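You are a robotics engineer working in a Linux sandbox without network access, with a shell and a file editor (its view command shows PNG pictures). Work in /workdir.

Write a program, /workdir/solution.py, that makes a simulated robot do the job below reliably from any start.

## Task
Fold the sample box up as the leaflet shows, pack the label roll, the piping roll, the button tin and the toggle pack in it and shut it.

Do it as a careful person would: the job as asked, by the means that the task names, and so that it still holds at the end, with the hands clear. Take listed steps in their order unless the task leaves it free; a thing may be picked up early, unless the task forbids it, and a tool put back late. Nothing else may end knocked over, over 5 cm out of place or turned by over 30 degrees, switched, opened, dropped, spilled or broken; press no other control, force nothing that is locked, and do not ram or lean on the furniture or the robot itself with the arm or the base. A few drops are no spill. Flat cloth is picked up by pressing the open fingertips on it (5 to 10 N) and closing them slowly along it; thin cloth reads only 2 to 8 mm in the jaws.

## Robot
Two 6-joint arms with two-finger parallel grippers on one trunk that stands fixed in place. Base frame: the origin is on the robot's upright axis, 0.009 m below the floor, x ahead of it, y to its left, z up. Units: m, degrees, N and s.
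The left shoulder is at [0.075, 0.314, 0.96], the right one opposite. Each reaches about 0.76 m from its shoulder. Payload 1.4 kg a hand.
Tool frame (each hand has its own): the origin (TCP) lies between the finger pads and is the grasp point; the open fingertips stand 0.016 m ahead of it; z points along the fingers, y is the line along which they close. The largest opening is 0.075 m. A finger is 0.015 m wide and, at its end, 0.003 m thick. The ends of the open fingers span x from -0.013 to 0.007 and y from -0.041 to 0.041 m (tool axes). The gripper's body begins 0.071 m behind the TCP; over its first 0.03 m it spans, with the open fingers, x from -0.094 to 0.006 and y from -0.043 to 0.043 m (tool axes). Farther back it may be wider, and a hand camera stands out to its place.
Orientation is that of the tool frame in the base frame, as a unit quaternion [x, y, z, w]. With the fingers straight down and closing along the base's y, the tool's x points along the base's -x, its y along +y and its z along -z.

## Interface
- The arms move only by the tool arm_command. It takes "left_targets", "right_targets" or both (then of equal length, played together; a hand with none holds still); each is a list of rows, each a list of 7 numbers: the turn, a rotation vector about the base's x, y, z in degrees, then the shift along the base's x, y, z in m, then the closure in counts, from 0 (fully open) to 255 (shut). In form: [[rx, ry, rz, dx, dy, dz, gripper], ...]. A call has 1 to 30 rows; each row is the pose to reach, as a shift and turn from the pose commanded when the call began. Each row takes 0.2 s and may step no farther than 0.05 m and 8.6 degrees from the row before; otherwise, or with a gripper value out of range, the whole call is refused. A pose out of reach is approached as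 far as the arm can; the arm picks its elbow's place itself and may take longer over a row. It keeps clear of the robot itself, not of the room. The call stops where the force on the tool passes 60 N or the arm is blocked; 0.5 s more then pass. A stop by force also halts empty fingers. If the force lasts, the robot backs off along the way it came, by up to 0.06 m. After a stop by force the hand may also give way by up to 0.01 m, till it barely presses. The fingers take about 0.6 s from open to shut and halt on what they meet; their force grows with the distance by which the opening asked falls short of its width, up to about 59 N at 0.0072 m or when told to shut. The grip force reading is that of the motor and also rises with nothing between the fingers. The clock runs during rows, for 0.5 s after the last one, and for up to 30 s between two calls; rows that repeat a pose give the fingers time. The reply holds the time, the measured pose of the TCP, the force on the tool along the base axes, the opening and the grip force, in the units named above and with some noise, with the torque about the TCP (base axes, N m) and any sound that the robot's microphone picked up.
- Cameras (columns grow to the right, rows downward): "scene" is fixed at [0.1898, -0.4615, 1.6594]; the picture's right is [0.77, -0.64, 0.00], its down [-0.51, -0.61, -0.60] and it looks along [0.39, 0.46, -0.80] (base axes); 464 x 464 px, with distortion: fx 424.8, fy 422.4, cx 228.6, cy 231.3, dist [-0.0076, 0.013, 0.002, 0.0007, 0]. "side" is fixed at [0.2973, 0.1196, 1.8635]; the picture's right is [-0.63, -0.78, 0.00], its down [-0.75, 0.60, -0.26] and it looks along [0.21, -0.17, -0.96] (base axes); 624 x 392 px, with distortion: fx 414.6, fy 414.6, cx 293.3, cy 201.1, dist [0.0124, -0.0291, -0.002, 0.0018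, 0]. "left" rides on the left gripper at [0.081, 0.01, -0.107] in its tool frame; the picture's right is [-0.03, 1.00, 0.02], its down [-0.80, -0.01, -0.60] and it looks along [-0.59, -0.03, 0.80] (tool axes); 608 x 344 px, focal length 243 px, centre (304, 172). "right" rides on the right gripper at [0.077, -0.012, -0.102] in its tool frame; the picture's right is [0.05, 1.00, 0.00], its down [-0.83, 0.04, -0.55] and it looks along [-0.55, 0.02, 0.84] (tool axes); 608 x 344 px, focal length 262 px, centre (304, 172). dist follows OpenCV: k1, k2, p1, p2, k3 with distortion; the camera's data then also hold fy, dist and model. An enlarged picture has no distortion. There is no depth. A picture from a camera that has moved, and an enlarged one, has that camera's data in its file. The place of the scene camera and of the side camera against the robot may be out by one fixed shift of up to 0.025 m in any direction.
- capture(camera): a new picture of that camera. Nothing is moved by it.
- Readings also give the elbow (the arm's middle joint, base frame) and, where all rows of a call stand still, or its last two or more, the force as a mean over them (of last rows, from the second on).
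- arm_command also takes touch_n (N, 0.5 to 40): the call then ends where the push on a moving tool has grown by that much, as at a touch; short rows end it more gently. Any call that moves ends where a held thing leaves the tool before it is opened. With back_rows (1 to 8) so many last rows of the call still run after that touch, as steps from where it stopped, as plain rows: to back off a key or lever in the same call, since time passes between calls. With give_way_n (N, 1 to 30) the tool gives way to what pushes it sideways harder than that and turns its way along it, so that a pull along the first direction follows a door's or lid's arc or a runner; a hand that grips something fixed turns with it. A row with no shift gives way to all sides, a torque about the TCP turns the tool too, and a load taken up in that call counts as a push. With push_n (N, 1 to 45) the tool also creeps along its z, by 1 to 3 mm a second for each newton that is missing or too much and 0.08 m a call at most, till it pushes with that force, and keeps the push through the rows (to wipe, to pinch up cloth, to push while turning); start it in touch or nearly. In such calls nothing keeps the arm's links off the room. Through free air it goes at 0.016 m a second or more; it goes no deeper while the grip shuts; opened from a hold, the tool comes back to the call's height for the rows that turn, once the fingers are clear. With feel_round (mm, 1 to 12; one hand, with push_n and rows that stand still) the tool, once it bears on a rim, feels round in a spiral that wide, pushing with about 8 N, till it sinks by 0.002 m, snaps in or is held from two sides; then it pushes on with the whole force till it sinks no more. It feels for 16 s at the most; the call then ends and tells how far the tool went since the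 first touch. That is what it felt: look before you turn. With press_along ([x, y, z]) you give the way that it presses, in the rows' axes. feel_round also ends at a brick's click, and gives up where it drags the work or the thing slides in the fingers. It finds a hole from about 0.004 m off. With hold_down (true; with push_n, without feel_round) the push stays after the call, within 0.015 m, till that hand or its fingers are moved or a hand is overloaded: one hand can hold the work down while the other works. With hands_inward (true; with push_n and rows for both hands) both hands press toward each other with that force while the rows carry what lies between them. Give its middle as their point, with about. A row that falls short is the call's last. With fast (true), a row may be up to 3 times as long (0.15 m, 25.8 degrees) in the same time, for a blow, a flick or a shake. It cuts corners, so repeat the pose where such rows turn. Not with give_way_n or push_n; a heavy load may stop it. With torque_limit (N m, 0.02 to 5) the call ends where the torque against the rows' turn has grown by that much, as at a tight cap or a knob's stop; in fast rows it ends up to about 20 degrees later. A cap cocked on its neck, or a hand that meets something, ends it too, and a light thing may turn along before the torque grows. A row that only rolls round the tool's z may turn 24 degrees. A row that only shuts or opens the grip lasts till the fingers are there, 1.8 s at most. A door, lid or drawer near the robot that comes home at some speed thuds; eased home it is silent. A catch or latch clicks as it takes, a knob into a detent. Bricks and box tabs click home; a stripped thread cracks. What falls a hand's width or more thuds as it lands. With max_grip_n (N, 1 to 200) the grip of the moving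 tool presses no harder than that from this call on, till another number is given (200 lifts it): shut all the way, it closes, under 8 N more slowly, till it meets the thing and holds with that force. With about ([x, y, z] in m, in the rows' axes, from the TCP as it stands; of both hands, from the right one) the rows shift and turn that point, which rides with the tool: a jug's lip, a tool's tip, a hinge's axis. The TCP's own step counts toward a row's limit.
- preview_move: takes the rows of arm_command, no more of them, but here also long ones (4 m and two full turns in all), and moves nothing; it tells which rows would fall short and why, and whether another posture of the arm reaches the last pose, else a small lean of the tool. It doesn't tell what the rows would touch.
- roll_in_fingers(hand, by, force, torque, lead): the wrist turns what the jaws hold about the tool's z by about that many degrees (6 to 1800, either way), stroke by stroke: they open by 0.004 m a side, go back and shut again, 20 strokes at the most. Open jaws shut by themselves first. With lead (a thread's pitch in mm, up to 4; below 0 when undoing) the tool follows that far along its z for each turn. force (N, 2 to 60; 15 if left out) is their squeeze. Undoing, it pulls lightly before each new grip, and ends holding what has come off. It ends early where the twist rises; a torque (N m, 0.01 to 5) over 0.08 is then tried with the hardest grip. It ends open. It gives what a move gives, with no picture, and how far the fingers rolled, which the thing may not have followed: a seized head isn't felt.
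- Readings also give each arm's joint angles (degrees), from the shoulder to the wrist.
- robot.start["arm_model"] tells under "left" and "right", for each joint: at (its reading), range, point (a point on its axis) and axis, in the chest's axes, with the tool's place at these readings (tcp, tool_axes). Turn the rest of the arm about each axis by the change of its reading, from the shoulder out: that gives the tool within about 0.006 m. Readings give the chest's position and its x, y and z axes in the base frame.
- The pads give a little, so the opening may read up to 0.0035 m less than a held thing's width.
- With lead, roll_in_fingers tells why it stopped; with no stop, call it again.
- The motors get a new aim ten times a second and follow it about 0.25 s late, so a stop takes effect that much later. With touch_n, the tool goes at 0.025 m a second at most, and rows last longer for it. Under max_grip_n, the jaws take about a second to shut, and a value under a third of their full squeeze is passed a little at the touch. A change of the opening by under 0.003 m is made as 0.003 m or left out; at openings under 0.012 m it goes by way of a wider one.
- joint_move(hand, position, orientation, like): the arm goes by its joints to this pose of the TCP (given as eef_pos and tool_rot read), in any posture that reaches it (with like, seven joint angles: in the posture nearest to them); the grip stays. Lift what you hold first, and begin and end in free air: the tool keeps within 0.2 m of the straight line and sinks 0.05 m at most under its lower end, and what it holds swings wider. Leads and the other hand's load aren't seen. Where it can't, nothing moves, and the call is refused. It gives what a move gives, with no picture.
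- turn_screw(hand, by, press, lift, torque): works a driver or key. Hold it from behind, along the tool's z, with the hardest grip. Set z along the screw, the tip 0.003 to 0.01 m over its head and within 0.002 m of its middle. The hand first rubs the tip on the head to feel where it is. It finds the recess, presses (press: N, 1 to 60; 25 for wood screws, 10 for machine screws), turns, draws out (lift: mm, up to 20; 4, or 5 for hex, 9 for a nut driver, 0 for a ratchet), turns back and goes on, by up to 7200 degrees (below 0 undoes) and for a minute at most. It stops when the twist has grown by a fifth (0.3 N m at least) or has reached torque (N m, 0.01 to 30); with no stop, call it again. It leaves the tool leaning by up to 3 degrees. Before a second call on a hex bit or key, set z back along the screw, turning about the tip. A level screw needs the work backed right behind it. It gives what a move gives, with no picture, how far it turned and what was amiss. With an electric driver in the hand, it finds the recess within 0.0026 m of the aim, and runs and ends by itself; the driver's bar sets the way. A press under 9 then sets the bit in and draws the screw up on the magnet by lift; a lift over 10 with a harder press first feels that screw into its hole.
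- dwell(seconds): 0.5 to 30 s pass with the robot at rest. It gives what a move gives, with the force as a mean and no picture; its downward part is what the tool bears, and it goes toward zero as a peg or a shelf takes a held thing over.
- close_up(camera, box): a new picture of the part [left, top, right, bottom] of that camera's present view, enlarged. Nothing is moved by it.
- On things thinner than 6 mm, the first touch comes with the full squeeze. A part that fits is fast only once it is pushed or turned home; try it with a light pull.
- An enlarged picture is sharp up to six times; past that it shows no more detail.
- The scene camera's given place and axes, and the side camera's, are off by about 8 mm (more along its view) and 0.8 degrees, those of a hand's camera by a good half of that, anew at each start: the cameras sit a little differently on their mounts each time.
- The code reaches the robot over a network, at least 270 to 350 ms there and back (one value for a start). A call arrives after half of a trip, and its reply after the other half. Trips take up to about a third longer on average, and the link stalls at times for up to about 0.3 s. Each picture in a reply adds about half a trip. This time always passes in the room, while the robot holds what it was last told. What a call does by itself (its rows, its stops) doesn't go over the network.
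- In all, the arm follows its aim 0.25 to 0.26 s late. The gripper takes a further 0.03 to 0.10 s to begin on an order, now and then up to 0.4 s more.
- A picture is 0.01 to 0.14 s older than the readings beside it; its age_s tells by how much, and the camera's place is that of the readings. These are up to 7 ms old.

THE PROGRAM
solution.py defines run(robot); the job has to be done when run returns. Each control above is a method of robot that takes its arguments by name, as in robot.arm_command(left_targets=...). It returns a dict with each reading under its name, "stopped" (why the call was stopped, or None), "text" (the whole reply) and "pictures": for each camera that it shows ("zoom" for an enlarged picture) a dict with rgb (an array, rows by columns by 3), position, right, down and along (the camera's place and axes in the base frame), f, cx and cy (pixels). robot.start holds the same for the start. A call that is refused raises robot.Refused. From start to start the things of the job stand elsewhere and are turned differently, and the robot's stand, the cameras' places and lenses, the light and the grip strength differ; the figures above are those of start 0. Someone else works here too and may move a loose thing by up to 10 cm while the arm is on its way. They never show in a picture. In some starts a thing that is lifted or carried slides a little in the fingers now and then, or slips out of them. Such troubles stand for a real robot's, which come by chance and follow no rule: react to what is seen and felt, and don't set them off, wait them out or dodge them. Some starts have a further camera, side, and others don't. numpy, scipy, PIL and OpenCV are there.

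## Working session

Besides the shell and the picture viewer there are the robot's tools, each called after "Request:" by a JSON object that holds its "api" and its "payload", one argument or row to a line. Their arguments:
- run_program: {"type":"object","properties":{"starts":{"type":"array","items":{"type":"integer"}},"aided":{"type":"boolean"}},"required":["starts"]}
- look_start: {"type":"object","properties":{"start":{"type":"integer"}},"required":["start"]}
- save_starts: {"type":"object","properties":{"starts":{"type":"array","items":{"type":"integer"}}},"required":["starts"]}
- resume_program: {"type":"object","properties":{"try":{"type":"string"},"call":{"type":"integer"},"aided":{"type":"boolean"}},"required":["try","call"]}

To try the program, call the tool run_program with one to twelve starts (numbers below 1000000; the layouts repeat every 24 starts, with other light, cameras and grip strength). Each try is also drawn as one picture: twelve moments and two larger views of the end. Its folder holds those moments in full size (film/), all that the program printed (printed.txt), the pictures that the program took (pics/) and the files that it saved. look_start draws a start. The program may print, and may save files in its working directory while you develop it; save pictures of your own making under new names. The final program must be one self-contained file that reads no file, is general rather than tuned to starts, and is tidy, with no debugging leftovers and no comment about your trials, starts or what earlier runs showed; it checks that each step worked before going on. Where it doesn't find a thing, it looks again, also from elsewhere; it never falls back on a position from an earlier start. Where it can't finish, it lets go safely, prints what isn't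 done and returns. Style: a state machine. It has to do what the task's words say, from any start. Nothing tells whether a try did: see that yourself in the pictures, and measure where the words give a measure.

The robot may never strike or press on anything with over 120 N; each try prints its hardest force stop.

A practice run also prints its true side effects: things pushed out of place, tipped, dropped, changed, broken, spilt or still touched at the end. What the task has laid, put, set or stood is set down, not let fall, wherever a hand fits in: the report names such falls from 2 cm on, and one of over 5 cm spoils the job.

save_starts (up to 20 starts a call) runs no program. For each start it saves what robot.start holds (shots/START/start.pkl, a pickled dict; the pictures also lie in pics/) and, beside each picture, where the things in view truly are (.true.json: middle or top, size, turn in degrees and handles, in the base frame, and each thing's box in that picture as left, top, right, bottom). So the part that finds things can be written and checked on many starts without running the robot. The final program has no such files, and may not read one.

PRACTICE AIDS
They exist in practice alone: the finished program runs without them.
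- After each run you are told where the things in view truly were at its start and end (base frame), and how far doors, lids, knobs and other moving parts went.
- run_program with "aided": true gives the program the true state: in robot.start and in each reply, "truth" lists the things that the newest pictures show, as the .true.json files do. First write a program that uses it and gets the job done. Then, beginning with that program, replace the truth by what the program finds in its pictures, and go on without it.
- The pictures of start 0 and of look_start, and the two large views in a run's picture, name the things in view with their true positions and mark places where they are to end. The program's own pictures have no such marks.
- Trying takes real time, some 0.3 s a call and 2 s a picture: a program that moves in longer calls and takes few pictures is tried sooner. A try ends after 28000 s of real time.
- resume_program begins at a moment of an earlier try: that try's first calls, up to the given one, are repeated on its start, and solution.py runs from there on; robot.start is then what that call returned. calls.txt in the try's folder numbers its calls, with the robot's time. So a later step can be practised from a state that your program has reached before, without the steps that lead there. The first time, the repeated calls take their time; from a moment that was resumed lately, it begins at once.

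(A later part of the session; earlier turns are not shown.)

View /workdir/v/m.png

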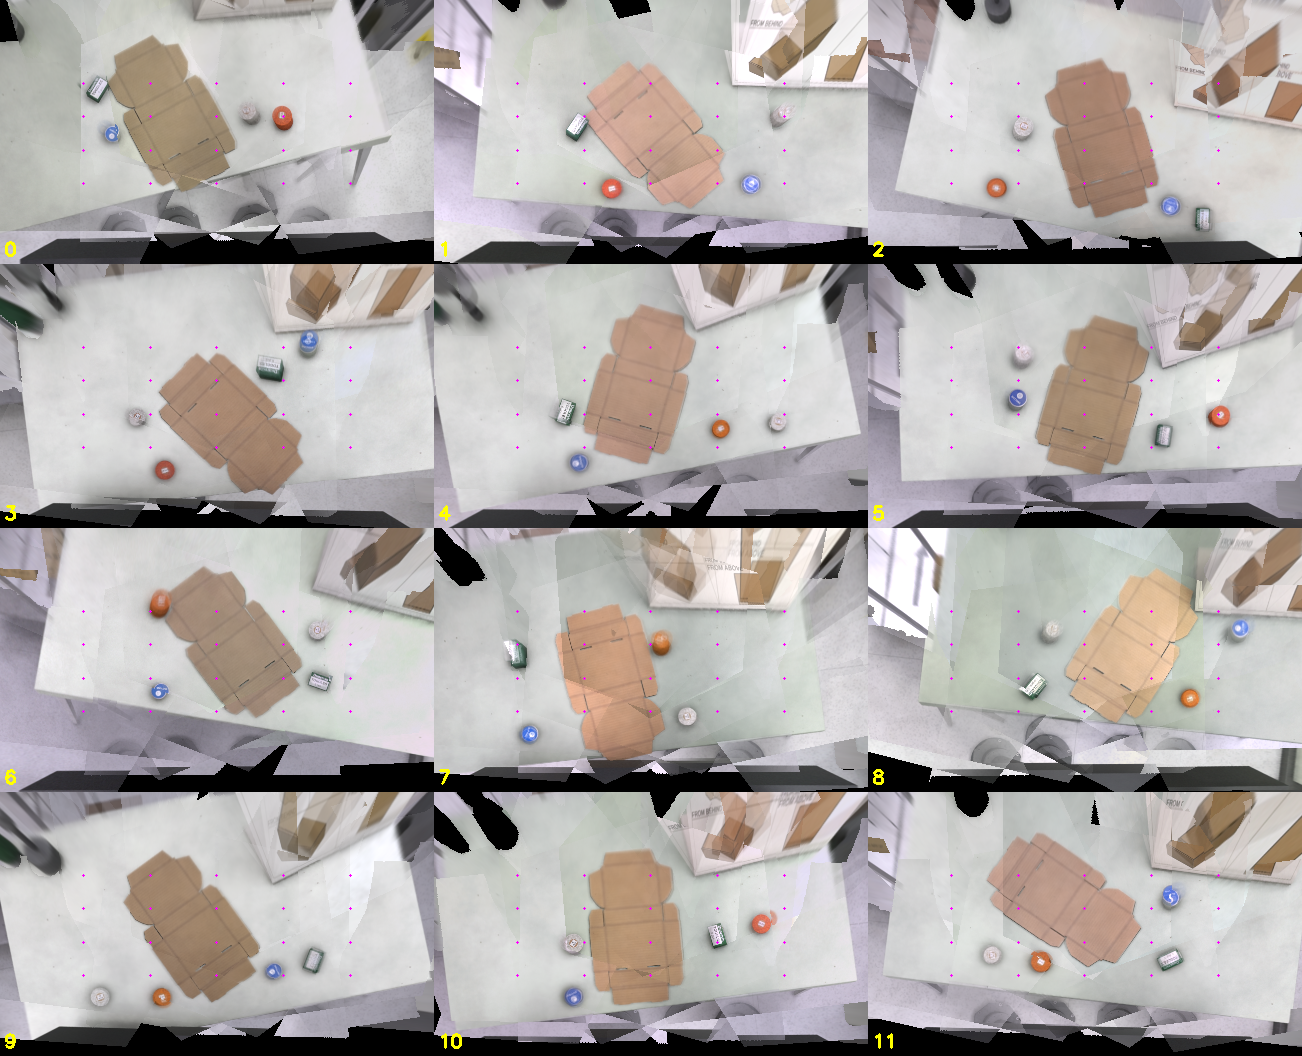

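```bash
cd /workdir && ls && wc -l src/* && cat src/a_base.py
```

```text
__pycache__
build
dev
last
mont.py
pics
runs
shots
solution.py
src
start0
v
  164 src/a_base.py
  344 src/b_box.py
    0 src/c_things.py
  158 src/d_motion.py
   24 src/e_job.py
   60 src/z_dev.py
  750 total
"""Folds a die-cut mailer box, packs four small things in it and shuts it.

Lengths are in mm, angles in degrees and forces in N; poses are 4 x 4 matrices in the base frame.
The box frame lies in the middle of the box's floor, x towards its right side and y towards its lid.
"""
from collections import namedtuple
from itertools import product

import cv2
import numpy as np
from numpy.linalg import inv, norm
from scipy.ndimage import gaussian_filter1d, map_coordinates
from scipy.spatial.transform import Rotation


class Trouble(Exception):
    """A step did not go as meant."""


# ---------------------------------------------------------------------------------------- geometry

X, Y, Z = np.eye(3)
ZERO = np.zeros(3)


def vec(*values):
    return np.array(values, float)


def unit(v):
    return v / norm(v, axis=-1, keepdims=True)


def sin(angle):
    return np.sin(np.radians(angle))


def cos(angle):
    return np.cos(np.radians(angle))


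def bearing(x, y):
    return np.degrees(np.arctan2(y, x))


def wrap(angle):
    return (angle + 180) % 360 - 180


def rot(turn):
    """The matrix of a rotation vector."""
    return cv2.Rodrigues(np.radians(turn))[0]


def turn_of(matrix):
    return Rotation.from_matrix(matrix[:3, :3]).as_rotvec(degrees=True)


def pose(place, axes=np.eye(3)):
    result = np.eye(4)
    result[:3, :3], result[:3, 3] = axes, place
    return result


def apply(frame, points):
    return points @ frame[:3, :3].T + frame[:3, 3]


def nudge(frame, change):
    """The frame shifted by change[:3] and turned on the spot by change[3:]."""
    return pose(frame[:3, 3] + change[:3], rot(change[3:]) @ frame[:3, :3])


def change_between(start, end):
    return np.r_[end[:3, 3] - start[:3, 3], turn_of(end[:3, :3] @ start[:3, :3].T)]


def blend(start, end, part):
    return nudge(start, part * change_between(start, end))


def strides(start, end, step, turn):
    """How many steps of at most this length and turn lie between two poses."""
    change = change_between(start, end)
    return max(1, int(np.ceil(max(norm(change[:3]) / step, norm(change[3:]) / turn))))


# ---------------------------------------------------------------------------------------- the arms

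SIDE = {"left": 1, "right": -1}
OTHER = {"left": "right", "right": "left"}
SHOULDER = {hand: vec(60, 300 * side, 960) for hand, side in SIDE.items()}
COLLAR, UPPER_ARM, FOREARM, WRIST, ELBOW_BEND = 20, 264, np.hypot(245, 60), 73.9, bearing(245, 60)
WRIST_TO_TOOL = vec(44.5, 0, 166.2)
JOINT_RANGE = vec([-148, -88, 25, -88, 2, -118], [173, 118, 175, 88, 178, 118])
JOINT_STIFFNESS = vec(80, 80, 80, 10, 10, 10)  # N m / rad
FINGERS_DOWN = np.diag([-1.0, 1.0, -1.0])
TIP = vec(1, 0, 16)
WIDE = 75


def chain(hand, joints):
    """The tool's pose, and a point on the axis and the axis of each joint."""
    side = SIDE[hand]
    plane = rot(-side * joints[0] * Z)
    shoulder = SHOULDER[hand] + COLLAR * plane[:, 0]
    elbow = shoulder + UPPER_ARM * plane @ rot(joints[1] * Y)[:, 2]
    cuff = elbow + FOREARM * plane @ rot((joints[1] + joints[2] - ELBOW_BEND) * Y)[:, 2]
    link = plane @ rot(joints[1:4].sum() * Y)
    wrist = cuff + WRIST * link[:, 2]
    axes = link @ rot(-side * (joints[4] - 90) * X) @ rot(-side * joints[5] * Z)
    return (pose(wrist + axes @ WRIST_TO_TOOL, axes),
            vec(SHOULDER[hand], shoulder, elbow, cuff, wrist, wrist),
            vec(-side * Z, plane[:, 1], plane[:, 1], plane[:, 1], -side * link[:, 0], -side * axes[:, 2]))


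def joints_for(hand, tool):
    """The joint angles for a pose of the tool; beyond the arm's reach the elbow's is negative."""
    side, across, along = SIDE[hand], tool[:3, 0], tool[:3, 2]
    wrist = apply(tool, -WRIST_TO_TOOL) - SHOULDER[hand]
    radial = unit(wrist * [1, 1, 0])
    normal = vec(-radial[1], radial[0], 0)
    link = unit(along - (along @ normal) * normal)
    cuff = wrist - WRIST * link
    out, up = cuff @ radial - COLLAR, cuff[2]
    stretch = (out ** 2 + up ** 2 - UPPER_ARM ** 2 - FOREARM ** 2) / (2 * UPPER_ARM * FOREARM)
    bend = np.degrees(np.arccos(np.clip(stretch, -1, 1)))
    lift = bearing(up, out) - bearing(UPPER_ARM + FOREARM * cos(bend), FOREARM * sin(bend))
    pitch = bearing(link[2], link @ radial) % 360 - lift - bend - ELBOW_BEND
    elbow = bend + ELBOW_BEND if stretch <= 1 else UPPER_ARM + FOREARM - np.hypot(out, up)
    hinge = link[2] * radial - (link @ radial) * Z
    return vec(-side * bearing(*radial[:2]), lift, elbow, pitch,
               90 + side * np.degrees(np.arcsin(along @ normal)),
               -side * bearing(hinge @ across, -hinge @ tool[:3, 1]))


def slack(hand, tool):
    """How far the joints stay from their stops in this pose; negative where it is out of reach."""
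    joints = joints_for(hand, tool)
    return min((joints - JOINT_RANGE[0]).min(), (JOINT_RANGE[1] - joints).min())


def levers(hand, joints, point):
    """The torque on each joint (N m) per newton at a point of the tool, one row a joint."""
    tool, pivots, axes = chain(hand, joints)
    return np.cross(axes, apply(tool, point) - pivots) / 1000


def weight_torques(hand, joints):
    tool, pivots, axes = chain(hand, joints)
    masses = [(1, 1.4, pivots[1:3].mean(0)), (2, 1.0, pivots[2:4].mean(0)), (4, 0.85, pivots[4]),
              (5, 0.6, pivots[4] + tool[:3, :3] @ vec(3, 0, 75))]
    return sum((np.arange(6) <= last) * np.cross(axes, centre - pivots)[:, 2] * -0.00981 * mass
               for last, mass, centre in masses)


def attitude(heading, tilt=0.0, lean=0.0):
    """The axes of a tool that points down, its camera looking towards the heading.

    With tilt the fingers point that way too; with lean they point to the left of it.
    """
    return rot(heading * Z) @ rot(lean * X) @ rot(-tilt * Y) @ FINGERS_DOWN
```

```bash
cd /workdir && cat src/b_box.py
```

```text
# ----------------------------------------------------------------------------------------- the box

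Panel = namedtuple("Panel", "parent hinge outward length outline")
HALF_CARD = 1.5


def lay_out_panels():
    """The panels of the flat blank, each after the one that it hangs on."""
    middle = {
        "floor": (None, 0, 1, [(86.45, -71.7), (86.45, 71.7)]),
        "front wall": ("floor", -71.7, -1, [(88.3, -118.6), (88.3, -76), (86.5, -71.7)]),
        "wall top": ("front wall", -118.6, -1, [(84, -125.2), (84, -118.6)]),
        "inner wall": ("wall top", -125.2, -1,
                       [(30.5, -169), (31.5, -171.5), (64, -171.5), (65, -169), (81.2, -169), (84, -125.2)]),
        "back wall": ("floor", 71.7, 1, [(86.6, 71.7), (86.6, 118.3)]),
        "lid": ("back wall", 118.3, 1, [(83, 118.3), (83, 251.5)]),
        "flap": ("lid", 251.5, 1, [(77, 251.5), (65.5, 289.7)]),
    }
    paired = {
        "side": ("floor", (86.45, 0), X, [(86.45, -68.3), (133.9, -68.3), (133.9, 68.3), (86.45, 68.3)]),
        "front ear": ("side", (110, -68.3), -Y,
                      [(90, -68.3), (90, -126.7), (122, -126.7), (132, -107.4), (132, -68.3)]),
        "back ear": ("side", (110, 68.3), Y, [(90, 68.3), (132, 68.3), (132, 102.5), (122, 121.5), (90, 121.5)]),
        "wing": ("lid", (81.7, 185), X,
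                 [(81.7, 124.6), (91, 127.5), (99, 133), (107, 143), (121, 167), (121, 229), (81.7, 243.5)]),
    }
    panels = {}

    def add(name, parent, hinge, outward, outline):
        outline = np.c_[outline, np.zeros(len(outline))]
        panels[name] = Panel(parent, hinge, outward, ((outline - hinge) @ outward).max(), outline)

    for name, (parent, y, sense, half) in middle.items():
        add(name, parent, y * Y, sense * Y, np.r_[half, vec(*half[::-1]) * [-1, 1]])
    for (side, sense), (name, (parent, hinge, outward, outline)) in product(FLANK.items(), paired.items()):
        add(f"{side} {name}", parent if parent in middle else f"{side} {parent}", vec(*hinge, 0) * [sense, 1, 1],
            outward * [sense, 1, 1], vec(*outline[::sense]) * [sense, 1])
    return panels


def sample_edges():
    """Points along both rims of every panel's edges: panel number, place, direction and face."""
    rows = []
    for number, panel in enumerate(PANELS.values()):
        for start, end in zip(panel.outline, np.roll(panel.outline, -1, 0)):
            count = int(norm(end - start) / 5)
            for index, face in product(range(count), (1, -1)):
                place = start + (end - start) * (index + 0.5) / count + face * HALF_CARD * Z
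                rows.append((number, place, unit(end - start), face * Z))
    return [np.array(column) for column in zip(*rows)]


FLANK = {"right": 1, "left": -1}
PANELS = lay_out_panels()
FOLDS = list(PANELS)[1:]
EDGE_PANEL, EDGE_PLACE, EDGE_ALONG, EDGE_FACE = sample_edges()
EDGE_OUT = np.cross(EDGE_ALONG, Z)


def flat_pose(x, y, z, yaw):
    return pose((x, y, z), rot(yaw * Z))


def panel_poses(floor, angles):
    """Where each panel is, given the floor's pose and the angles of the folds."""
    poses = {"floor": floor}
    for name, angle in zip(FOLDS, angles):
        panel = PANELS[name]
        turn = rot(angle * vec(panel.outward[1], -panel.outward[0], 0))
        poses[name] = poses[panel.parent] @ pose(panel.hinge - turn @ panel.hinge, turn)
    return np.array(list(poses.values()))


# ------------------------------------------------------------------------------------------ seeing

class View:
    """A picture of a hand camera, with the pose that the arm read when it was taken."""

    def __init__(self, hand, picture, tool):
        self.hand, self.tool = hand, tool
        self.rgb = picture["rgb"].astype(np.float32)
        self.focal, self.centre = picture["f"], vec(picture["cx"], picture["cy"]) - 0.5
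        self.size = vec(*self.rgb.shape[1::-1])
        left, _, right = np.linalg.svd(np.c_[picture["right"], picture["down"], picture["along"]])
        self.mount = inv(tool) @ pose(1000 * vec(*picture["position"]), left @ right)
        smooth = cv2.GaussianBlur(self.rgb, (0, 0), 0.8) + 4
        white = np.median(smooth[smooth[..., 1] >= np.percentile(smooth[..., 1], 80)], axis=0)
        self.colour = smooth / white
        self.warmth = (self.rgb / white) @ vec(1, -0.5, -0.5)
        self.card = (np.log(self.colour) @ vec(2, -1, -1) > 0.28) & (self.colour[..., 0] > 0.25)
        self.dark = ~self.card & (self.colour[..., 1] < 0.5)

    def pixels(self, points):
        """The pixels of points that are given in the camera's frame."""
        return self.centre + self.focal * points[..., :2] / np.maximum(points[..., 2:], 10)

    def shows(self, pixels, border=2):
        return ((pixels >= border) & (pixels <= self.size - 1 - border)).all(-1)


def sample(image, pixels, order=1):
    return map_coordinates(image, [pixels[..., 1], pixels[..., 0]], order=order, mode="nearest")


def silhouette(view, poses, shrink=1):
    """The mask that the panels, posed in the camera's frame, cover in the picture."""
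    mask = np.zeros(view.card[::shrink, ::shrink].shape, np.uint8)
    for frame, panel in zip(poses, PANELS.values()):
        corners = view.pixels(apply(frame, panel.outline)) / shrink
        cv2.fillPoly(mask, [np.round(8 * corners).astype(np.int32)], 1, shift=3)
    return mask > 0


def edge_points(poses, chosen, places=EDGE_PLACE):
    frames = poses[EDGE_PANEL[chosen]]
    return np.einsum("nij,nj->ni", frames[:, :3, :3], places[chosen]) + frames[:, :3, 3]


def match_outline(view, poses, reach):
    """Seeks the card's edge within reach pixels across the outline that the model should show.

    Gives the edge samples that were matched, their normals, the pixels found and how many were sought.
    """
    every = np.arange(len(EDGE_PANEL))
    points = edge_points(poses, every)
    along, out, face = (edge_points(poses, every, EDGE_PLACE + step) - points
                        for step in (EDGE_ALONG, EDGE_OUT, EDGE_FACE))
    pixels = view.pixels(points)
    normals = unit(view.pixels(points + along) - pixels + 1e-9)[:, ::-1] * [1, -1]
    normals *= np.sign(((view.pixels(points + out + face) - pixels) * normals).sum(1))[:, None]
    covered = silhouette(view, poses)
    free = ~(sample(covered, pixels + 2 * normals, 0) | sample(covered, pixels + 6 * normals, 0))
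    grazed = (points * out).sum(1) * (points * face).sum(1) < 0
    hidden = sample(view.dark, pixels + 4 * normals, 0) | sample(view.dark, pixels - 4 * normals, 0)
    chosen = every[grazed & free & ~hidden & view.shows(pixels, 5) & (points[:, 2] > 30)]
    pixels, normals = pixels[chosen], normals[chosen]

    offsets = np.arange(-reach - 2, reach + 2.1, 0.5)
    lines = pixels[:, None] + offsets[:, None] * normals[:, None]
    fall = -2 * gaussian_filter1d(sample(view.warmth, lines), 2, axis=1, order=1)
    beyond = lines + 4 * normals[:, None]
    usable = view.shows(lines) & (abs(offsets) <= reach) & ~sample(view.dark | view.card, beyond, 0)
    best = np.clip(np.argmax(fall * usable * np.exp(-0.5 * (offsets / reach) ** 2), 1), 1, len(offsets) - 2)
    rows = np.arange(len(best))
    before, peak, after = (fall[rows, best + step] for step in (-1, 0, 1))
    fine = np.clip(0.5 * (before - after) / np.minimum(before - 2 * peak + after, -1e-6), -1, 1)
    found = pixels + (offsets[best] + 0.5 * fine)[:, None] * normals
    good = (peak > 0.012) & usable[rows, best]
    return chosen[good], normals[good], found[good], len(chosen)


def find_fingertip(view, tip):
    """The pixel of a fingertip that is expected at this point of the tool, or None."""
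    side, from_tool = np.sign(tip[1]), inv(view.mount)
    across, along = side * np.arange(-16, 16, 0.1), np.arange(-40, 35, 0.2)
    grid = view.pixels(apply(from_tool, tip + along[:, None, None] * Z + across[:, None] * Y)).astype(np.float32)
    patch = cv2.remap(view.rgb.max(2), grid[..., 0], grid[..., 1], cv2.INTER_CUBIC)
    finger_level, ground_level = np.percentile(patch[:20], 8), np.median(patch[-150:])
    for _ in range(2):
        dark = cv2.morphologyEx((patch < (finger_level + ground_level) / 2).astype(np.uint8), cv2.MORPH_OPEN,
                                cv2.getStructuringElement(cv2.MORPH_ELLIPSE, (11, 11)))
        labels = cv2.connectedComponents(dark)[1]
        if not labels[0].any():
            return None
        finger = labels == np.bincount(labels[0][labels[0] > 0]).argmax()
        end = np.nonzero(finger.any(1))[0].max()
        if not 110 <= end <= len(along) - 20:
            return None
        middle = int(np.nonzero(finger[end - 25:end - 8])[1].mean())
        finger_level = np.median(patch[end - 55:end - 25][finger[end - 55:end - 25]])
        ground_level = np.percentile(patch[end - 20:end + 18, max(0, middle - 35):middle + 35], 65)
    rows = np.arange(end - 110, end - 20)
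    rise = gaussian_filter1d(patch[rows], 5, axis=1, order=1)
    rim = len(across) - 1 - finger[rows, ::-1].argmax(1)
    rim = np.argmax(rise * (abs(np.arange(len(across)) - rim[:, None]) <= 10), 1)
    straight = np.ones(len(rows), bool)
    for tolerance in (8, 5, 3):
        line = np.polyfit(rows[straight] - rows.mean(), rim[straight], 1)
        straight = abs(np.polyval(line, rows - rows.mean()) - rim) < tolerance
        if straight.mean() < 0.7:
            return None
    if not 15 < finger[end - 25:end - 8].sum(1).mean() < 62:
        return None
    return view.pixels(apply(from_tool, tip + vec(0, across[0] + side * (0.1 * line[1] - 3.6), along[end])))


def error_modes(hand, tool):
    """The ways in which the tool's true pose departs from its reading, one column each, at their usual size."""
    joints = joints_for(hand, tool)
    _, pivots, axes = chain(hand, joints)
    by_joint = np.r_[np.radians(np.cross(axes, tool[:3, 3] - pivots)).T, axes.T]
    by_base = np.eye(6)
    by_base[:3, 3:] = np.radians(np.cross(np.eye(3), tool[:3, 3] - pivots[0])).T
    ripples = [by_joint * vec(1, 1, 1, 2, 2, 2) * 0.14 * np.exp(-((joints - centre) / 30) ** 2)
               for centre in range(-150, 181, 30)]
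    return np.hstack([by_joint * vec(1, 1, 1, 2, 2, 2), by_base * vec(3, 3, 3, 0.3, 0.3, 0.3),
                      by_joint * weight_torques(hand, joints) * vec(0, 0.1, 0.2, 1, 2, 0), *ripples])


class Belief:
    """One Kalman filter over the box's pose and folds, the cameras' mounts and the arms' reading errors."""

    BOX, PLANAR, MODES = 4 + len(FOLDS), [0, 1, 3], 90
    JITTER = vec(0.5, 0.5, 0.5, 0.25, 0.25, 0.25)

    def __init__(self):
        spread = [80, 100, 12, 180] + [0.2] * len(FOLDS)
        self.mount, self.arm = {}, {}
        for hand in SIDE:
            self.mount[hand] = np.arange(6) + len(spread)
            self.arm[hand] = np.arange(self.MODES) + len(spread) + 6
            spread += [7, 5, 7, 0.4, 0.4, 0.4] + [1] * self.MODES
        self.mean = np.zeros(len(spread))
        self.mean[:3] = 450, 0, 740
        self.cov = np.diag(np.square(spread))

    @property
    def box(self):
        return flat_pose(*self.mean[:4])

    @property
    def table(self):
        return self.mean[2] - HALF_CARD

    def angle(self, fold):
        return self.mean[4 + FOLDS.index(fold)]

    def expect(self, fold, angle, spread):
        index = 4 + FOLDS.index(fold)
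        self.cov[index] = self.cov[:, index] = 0
        self.mean[index], self.cov[index, index] = angle, spread ** 2

    def loosen(self, shift, turn):
        """The box may have slid by about this much."""
        self.cov[self.PLANAR, self.PLANAR] += np.square([shift, shift, turn])

    def true_pose(self, hand, read):
        return nudge(read, error_modes(hand, read) @ self.mean[self.arm[hand]])

    def reading_for(self, hand, true):
        read = true
        for _ in range(2):
            read = nudge(true, -error_modes(hand, read) @ self.mean[self.arm[hand]])
        return read

    def camera(self, view):
        return self.true_pose(view.hand, view.tool) @ nudge(view.mount, self.mean[self.mount[view.hand]])

    def see_fingertips(self, view, gap):
        """Learns how the camera sits on the hand from where both fingertips show."""
        tips = vec(*[(6, side * (gap / 2 + 1.9), 16) for side in (-1, 1)])
        found = [find_fingertip(view, tip) for tip in tips]
        if any(pixel is None for pixel in found):
            return False
        index = self.mount[view.hand]

        def predict(error):
            return view.pixels(apply(inv(nudge(view.mount, error)), tips - [[0, -0.6, 0], [0, 0.6, 0]])).ravel()

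        error, cov = self.mean[index], self.cov[np.ix_(index, index)]
        for _ in range(3):
            slope = np.transpose([predict(error + 0.01 * step) - predict(error) for step in np.eye(6)]) / 0.01
            surprise = np.ravel(found) - predict(error) + slope @ (error - self.mean[index])
            weight = inv(slope @ cov @ slope.T + 0.1 * np.eye(4))
            gain = self.cov[:, index] @ slope.T @ weight
            error = self.mean[index] + gain[index] @ surprise
        if surprise @ weight @ surprise > 25:
            return False
        self.mean += gain @ surprise
        self.cov -= gain @ slope @ self.cov[index]
        return True

    def see_box(self, view, search=False):
        """Fits the box's outline in the view and, if that succeeds, learns from it."""
        pick = np.eye(len(self.mean))
        link = np.vstack([pick[:self.BOX], pick[self.mount[view.hand]],
                          error_modes(view.hand, view.tool) @ pick[self.arm[view.hand]]])
        prior, cov = link @ self.mean, link @ self.cov @ link.T
        cov[-6:, -6:] += np.diag(self.JITTER ** 2)
        fit = OutlineFit(view, prior, cov)
        starts = fit.likely_starts() if search else [prior]
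        quality, state, left_over = max((fit.refine(start) for start in starts), key=lambda result: result[0])
        if quality < 0.7:
            return False
        gain = self.cov @ link.T @ inv(cov)
        self.mean += gain @ (state - prior)
        self.cov -= gain @ (cov - left_over) @ gain.T
        self.cov = (self.cov + self.cov.T) / 2
        return True


class OutlineFit:
    """Fits a state (box pose, folds, mount error, tool error) with a Gaussian prior to one view."""

    def __init__(self, view, prior, cov):
        self.view, self.prior, self.cov = view, prior, cov

    def poses(self, state):
        camera = nudge(self.view.tool, state[-6:]) @ nudge(self.view.mount, state[-12:-6])
        return panel_poses(inv(camera) @ flat_pose(*state[:4]), state[4:-12])

    def overlap(self, state):
        model, card = silhouette(self.view, self.poses(state), 4), self.view.card[::4, ::4]
        return np.count_nonzero(model & card) / (1 + np.count_nonzero(model & ~self.view.dark[::4, ::4] | card))

    def likely_starts(self):
        """A few states whose silhouettes cover the card well, found by random search."""
        random = np.random.default_rng(0)
        spread = np.sqrt(np.diag(self.cov)) * (np.arange(len(self.prior)) < Belief.BOX)

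        def best(states, count):
            return sorted(states, key=self.overlap)[-count:]

        def around(state, scale, count):
            return [state, *(state + scale * random.normal(size=(count, len(state))))]

        starts = best(around(self.prior, spread, 600), 24)
        for scale, kept in ((30, 24), (20, 20), (15, 16), (12, 12), (8, 8), (5, 6), (3, 5)):
            scale = np.minimum(spread / 2, np.where(np.arange(len(spread)) == 3, scale / 2, scale))
            starts = best([best(around(start, scale, 25), 1)[0] for start in starts], kept)
        return starts

    def refine(self, state):
        """Gives the share of the outline that fits, the fitted state and its covariance."""
        view, stiffness = self.view, inv(self.cov)
        for reach in (36, 26, 18, 12, 8, 5, 4, 4):
            chosen, normals, found, sought = match_outline(view, self.poses(state), reach)
            if len(chosen) < 25:
                return 0, state, self.cov

            def misses(trial):
                return ((found - view.pixels(edge_points(self.poses(trial), chosen))) * normals).sum(1)

            miss = misses(state)
            slope = np.transpose([miss - misses(state + 0.01 * step) for step in np.eye(len(state))]) / 0.01
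            move = np.zeros(len(state))
            for _ in range(4):
                weight = (1 + ((miss - slope @ move) / (0.25 * reach)) ** 2) ** -1.5 / (0.4 * reach) ** 2
                information = slope.T @ (slope * weight[:, None]) + stiffness
                move = np.linalg.solve(information, slope.T @ (weight * miss) + stiffness @ (self.prior - state))
            state = state + move
        return np.count_nonzero(abs(miss - slope @ move) < 2) / max(sought, 50), state, inv(information)
```

```bash
cd /workdir && cat src/d_motion.py src/e_job.py src/z_dev.py build dev/off.py
```

```text
# ------------------------------------------------------------------------------------------ moving

Way = namedtuple("Way", "tool gap push point")
Way.__doc__ = "A true pose of the tool, its opening (None: as it is) and the force that a point of it exerts."
FLEX = 0.25  # mm / N by which an arm gives without its readings showing it


def way(frame, place, axes, gap=None, push=ZERO, point=TIP):
    """The way point that puts a point of the tool at a place, all given in this frame."""
    return Way(frame @ pose(place - axes @ point, axes), gap, frame[:3, :3] @ push, point)


def raised(target, height):
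    return target._replace(tool=pose(height * Z) @ target.tool, push=ZERO)


class Arms:
    """Moves the soft arms along true poses, allowing for joint friction and for the forces wanted."""

    def __init__(self, robot, belief):
        self.robot, self.belief = robot, belief
        self.reply = robot.start
        self.command = {hand: self.read(hand) for hand in SIDE}
        self.aim = {hand: Way(self.read(hand), WIDE, ZERO, TIP) for hand in SIDE}
        self.heard = ""

    def call(self, control, **arguments):
        reply = getattr(self.robot, control)(**arguments)
        self.heard += "".join(line for line in reply["text"].splitlines() if "heard" in line)
        if "left_eef_pos" in reply:
            self.reply = reply
        return reply

    def read(self, hand):
        axes = Rotation.from_quat(self.reply[hand + "_tool_rot"]).as_matrix()
        return pose(1000 * vec(*self.reply[hand + "_eef_pos"]), axes)

    def gap(self, hand):
        return 1000 * self.reply[hand + "_finger_gap"]

    def here(self, hand, push=ZERO):
        """The way point at which the hand is now."""
        tool = pose(-FLEX * self.aim[hand].push) @ self.belief.true_pose(hand, self.read(hand))
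        return Way(tool, None, push, self.aim[hand].point)

    def room(self, hand, ways):
        """The least slack of the joints on these way points."""
        return min(slack(hand, self.belief.reading_for(hand, target.tool)) for target in ways)

    def view(self, hand):
        return View(hand, self.call("capture", camera=hand)["pictures"][hand], self.read(hand))

    def wait(self, seconds):
        self.call("dwell", seconds=seconds)

    def jaws(self, hand, gap, force=200):
        """Opens or shuts the jaws on the spot and gives the opening that they come to."""
        self.aim[hand] = self.aim[hand]._replace(gap=gap)
        self.play([{hand: (self.command[hand], gap)}], max_grip_n=force)
        return self.gap(hand)

    def go(self, paths, step=25, turn=5, rest=1, **options):
        """Takes each hand through its way points; two hands keep time with each other."""
        aims = {hand: [self.aim[hand]] for hand in paths}
        for targets in zip(*paths.values()):
            legs = {}
            for hand, target in zip(paths, targets):
                start = aims[hand][-1]
                tool = pose(FLEX * target.push) @ self.belief.reading_for(hand, target.tool)
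                legs[hand] = start, target._replace(tool=tool, gap=start.gap if target.gap is None else target.gap)
            count = max(max(strides(start.tool, end.tool, step, turn), int(norm(end.push - start.push) / 2.5))
                        for start, end in legs.values())
            for (hand, (start, end)), part in product(legs.items(), np.arange(1, count + 1) / count):
                aims[hand].append(Way(blend(start.tool, end.tool, part), start.gap + part * (end.gap - start.gap),
                                      start.push + part * (end.push - start.push), end.point))
        commands = [self.commands_for(hand, path[1:]) for hand, path in aims.items()]
        rows = [dict(zip(aims, row)) for row in zip(*commands)]
        self.aim.update({hand: path[-1] for hand, path in aims.items()})
        self.play(rows + rows[-1:] * rest, **options)

    def commands_for(self, hand, aims):
        """The commands under which the joints come to these aims against their friction and the load."""
        commands, last, sense = [], joints_for(hand, self.read(hand)), np.zeros(6)
        least = min(0, slack(hand, self.aim[hand].tool), slack(hand, self.read(hand))) - 2
        for aim in aims:
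            if slack(hand, aim.tool) < least:
                raise Trouble(f"the {hand} hand cannot reach its work")
            joints = joints_for(hand, aim.tool)
            moved = abs(joints - last) > 0.1
            sense[moved], last[moved] = np.sign(joints - last)[moved], joints[moved]
            friction = vec(0.3, 0.3, 0.62, 0.5, 0.55, 0.5)
            friction += abs(weight_torques(hand, joints)) * vec(0, 0.11, 0, 0.4, 0, 0)
            load = np.degrees(levers(hand, joints, aim.point) @ aim.push / JOINT_STIFFNESS)
            lead = sense * friction + load - vec(0, 0.17, 0.13, 0, 0, 0)
            commands.append((chain(hand, np.clip(joints + lead, *JOINT_RANGE))[0], aim.gap))
        return commands

    def play(self, rows, **options):
        """Sends rows of commanded poses and openings, and takes them up again after a stop."""
        stops = 0
        while rows:
            rows = self.within_step_limits(rows)
            targets = {hand + "_targets": [self.row(hand, *row[hand]) for row in rows[:30]] for hand in rows[0]}
            reply = self.call("arm_command", **targets, **options)
            if "out of reach" in reply["text"]:
                for hand in rows[0]:
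                    self.settle(hand)
                raise Trouble("an arm could not follow its path")
            if not reply["stopped"]:
                self.command.update({hand: tool for hand, (tool, _) in rows[:30][-1].items()})
                rows = rows[30:]
                continue
            stops += 1
            self.command.update({hand: self.read(hand) for hand in SIDE})
            if stops > 3:
                self.aim.update({hand: Way(self.read(hand), self.aim[hand].gap, ZERO, TIP) for hand in SIDE})
                raise Trouble("an arm is blocked")
            done = next((int(word) for word in reply["stopped"].split() if word.isdigit()), 1)
            rows = rows[min(done, len(rows)) - 1:]

    def within_step_limits(self, rows):
        result, last = [], dict(self.command)
        for row in rows:
            count = max(strides(last[hand], tool, 49, 7.5) for hand, (tool, _) in row.items())
            result += [{hand: (blend(last[hand], tool, part), gap) for hand, (tool, gap) in row.items()}
                       for part in np.arange(1, count + 1) / count]
            last = {hand: tool for hand, (tool, _) in row.items()}
        return result

    def row(self, hand, tool, gap):
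        change = change_between(self.command[hand], tool)
        return np.r_[change[3:], change[:3] / 1000, 255 * np.clip(1 - gap / WIDE, 0, 1)].tolist()

    def settle(self, hand):
        """Makes the pose that the hand reads its commanded one."""
        tool = self.command[hand] = self.read(hand)
        self.aim[hand] = Way(tool, self.aim[hand].gap, ZERO, TIP)
        try:
            self.call("joint_move", hand=hand, position=(tool[:3, 3] / 1000).tolist(),
                      orientation=Rotation.from_matrix(tool[:3, :3]).as_quat().tolist())
        except self.robot.Refused:
            pass

    def travel(self, hand, target, height=75):
        """Goes to a way point with the fingertips at least this high over the table on the way."""
        start = self.here(hand)
        ends = [raised(end, max(0, self.belief.table + height - apply(end.tool, TIP)[2])) for end in (start, target)]
        lowest = min(end.tool[2, 3] for end in ends)
        tools = [chain(hand, joints)[0] for joints in np.linspace(*[joints_for(hand, end.tool) for end in ends], 7)]
        swing = [raised(target._replace(tool=tool), max(0, lowest - tool[2, 3])) for tool in tools[1:]]
        self.go({hand: [start, ends[0], *swing, target]}, step=40, turn=7)

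    def park(self, hand, height=90):
        spot = way(np.eye(4), vec(270, 370 * SIDE[hand], self.belief.table + 185), attitude(0, -5))
        if norm(self.here(hand).tool[:3, 3] - spot.tool[:3, 3]) > 25:
            self.travel(hand, spot, height)


# ----------------------------------------------------------------------------------------- the job

class Job:
    def __init__(self, robot):
        self.belief = Belief()
        self.arms = Arms(robot, self.belief)
        self.views = []

    def survey(self):
        arms, belief = self.arms, self.belief
        for hand in sorted(SIDE, key=lambda hand: -SIDE[hand] * arms.read(hand)[1, 3]):
            arms.park(hand)
        for hand, side in SIDE.items():
            tips_seen = False
            for x, y, z, heading, tilt, lean in [(290, 130, 190, -15, -8, 0), (400, 150, 110, -30, 20, -30), (370, 80, 110, 0, 25, 25), (410, 280, 170, -90, -15, 0),
                                                 (350, 200, 170, 65, -10, 0), (270, 370, 185, 0, -12, 0)]:
                arms.travel(hand, way(np.eye(4), vec(x, side * y, belief.table + z),
                                      attitude(side * heading, tilt, side * lean), 0 if tips_seen else WIDE))
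                view = arms.view(hand)
                tips_seen = tips_seen or belief.see_fingertips(view, arms.gap(hand))
                belief.see_box(view) or belief.see_box(view, search=True)
                self.views.append(view)


import sys,pickle,time
from PIL import Image
np.set_printoptions(precision=1,suppress=True,linewidth=220)
class D: n=0;truth={};seen={};last={};job=None;clock=0
def short(n): return ''.join(w[0] for w in n.split())
def note(r):
    D.seen={t['name'].replace('sample box ','').replace('lid flap','flap').replace('lid wing','wing'):t for t in r.get('truth',[])};D.truth.update(D.seen);D.clock=r.get('clock',D.clock)
def true_box():
    T=D.seen if 'sample box' in D.seen else D.truth
    if 'sample box' not in T: return None
    a=[(0,0)];b=[T['sample box']['centre'][:2]]
    for n in('left side','right side','front wall','back wall'):
        if n in T: a.append(PANELS[n].hinge[:2]);b.append(T[n]['pivot'][:2])
    a=np.array(a)@[1,1j];b=np.array(b)@[1,1j]*1000;k=np.sum((b-b.mean())*np.conj(a-a.mean()))+3000*np.exp(1j*np.radians(T['sample box']['yaw']));k/=abs(k);c=b.mean()-k*a.mean()
    return vec(c.real,c.imag,T['sample box']['centre'][2]*1000,np.degrees(np.angle(k)))
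def changes():
    out=[]
    for n,t in sorted(D.seen.items()):
        if 'now' in t and abs(t['now']-D.last.get(n,0))>1.4: out.append('%s=%.0f'%(short(n),t['now']));D.last[n]=t['now']
    b=true_box()
    if b is not None:
        b=np.r_[b,D.truth['sample box'].get('tilt',0)]
        if abs(b-D.last.get('box',0)).max()>1.9: out.append('box%s'%np.round(b).astype(int));D.last['box']=b
    return ' '.join(out)
def where():
    f=sys._getframe(2)
    while f and not isinstance(f.f_locals.get('self'),Job): f=f.f_back
    return '%s:%d'%(f.f_code.co_name,f.f_lineno-f.f_code.co_firstlineno) if f else ''
_call=Arms.call
def call(self,control,**k):
    D.n+=1;r=_call(self,control,**k);note(r)
    if control=='capture':
        p=r['pictures'][k['camera']]
        pickle.dump(dict(p=p,hand=k['camera'],tool=self.read(k['camera']) if k['camera'] in SIDE else None,gap={h:self.gap(h) for h in SIDE},truth=D.truth,box=true_box(),mean=self.belief.mean,cov=self.belief.cov),open('%03d.pkl'%D.n,'wb'));Image.fromarray(p['rgb']).save('%03d.png'%D.n);return r
    ex=[l[:170] for l in r['text'].split('\n') if not l.startswith(('left_','right_','chest','clock','left joints','right joints','stops so far','stopped'))]
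    hs=[]
    for h in SIDE:
        if h+'_targets' in k:
            B=self.belief.box;p=apply(inv(B)@self.here(h).tool,self.aim[h].point)
            if p[2]<100: hs.append('%s%s g%.0f'%(h[0],np.round(p).astype(int),self.gap(h))+(' F%s'%np.round(B[:3,:3].T@self.aim[h].push).astype(int) if norm(self.aim[h].push)>.5 else ''))
    print(D.n,where(),*hs,'|',changes(),*([str(r['stopped'])[:90]] if r['stopped'] else []),*ex,file=D.log)
    return r
Arms.call=call
_refine=OutlineFit.refine
def refine(self,s):
    r=_refine(self,s);D.q=max(D.q,r[0]);return r
OutlineFit.refine=refine
_see=Belief.see_box
def see(self,view,search=False):
    D.q=0;t=time.process_time();tip=lambda:apply(inv(self.box)@self.true_pose(view.hand,view.tool),TIP);a=tip();ok=_see(self,view,search);b=true_box()
    e=['%s%+.0f'%(short(n),self.angle(n)-D.seen[n]['now']) for n in FOLDS if n in D.seen and abs(self.angle(n)-D.seen[n]['now'])>2.5]
    if b is None: e=['%s=%.0f'%(short(n),self.angle(n)) for n in FOLDS if abs(self.angle(n)-D.last.get(n,0))>2];D.last.update({n:self.angle(n) for n in FOLDS if abs(self.angle(n)-D.last.get(n,0))>2})
    print(D.n,'SEE' if ok else 'MISS',view.hand[0],'search'*search,'q%.2f'%D.q,'moved',np.round(tip()-a).astype(int),'err' if b is not None else 'box',np.round(self.mean[:4] if b is None else wrap(self.mean[:4]-b)).astype(int),*e,file=D.log);return ok
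Belief.see_box=see
_tips=Belief.see_fingertips
def tips(self,view,gap):
    ok=_tips(self,view,gap);print(D.n,'TIPS',ok,self.mean[self.mount[view.hand]],file=D.log);return ok
Belief.see_fingertips=tips
def run(robot):
    D.log=open('log.txt','w',1);note(robot.start);Job(robot).survey()
#!/bin/sh
cd /workdir; cat src/[a-e]_*.py > solution.py; [ "$1" = final ] || cat src/z_dev.py >> solution.py; python3 -m py_compile solution.py
import sys,glob;sys.path[:0]=['/workdir']
from solution import *
D.log=open('/dev/null','w')
def load(f):
    d=pickle.load(open(f,'rb'));v=View(d['hand'],d['p'],d['tool']);v.d=d;v.f=f;return v
def replay(run,upto=999):
    b=Belief();V=[load(f) for f in sorted(glob.glob('/workdir/runs/%s/[0-9]*.pkl'%run))[:upto]];seen=set()
    for v in V:
        if v.hand not in seen and v.d['gap'][v.hand]>70 and b.see_fingertips(v,v.d['gap'][v.hand]): seen.add(v.hand)
        v.ok=b.see_box(v) or b.see_box(v,True)
    return b,V
```

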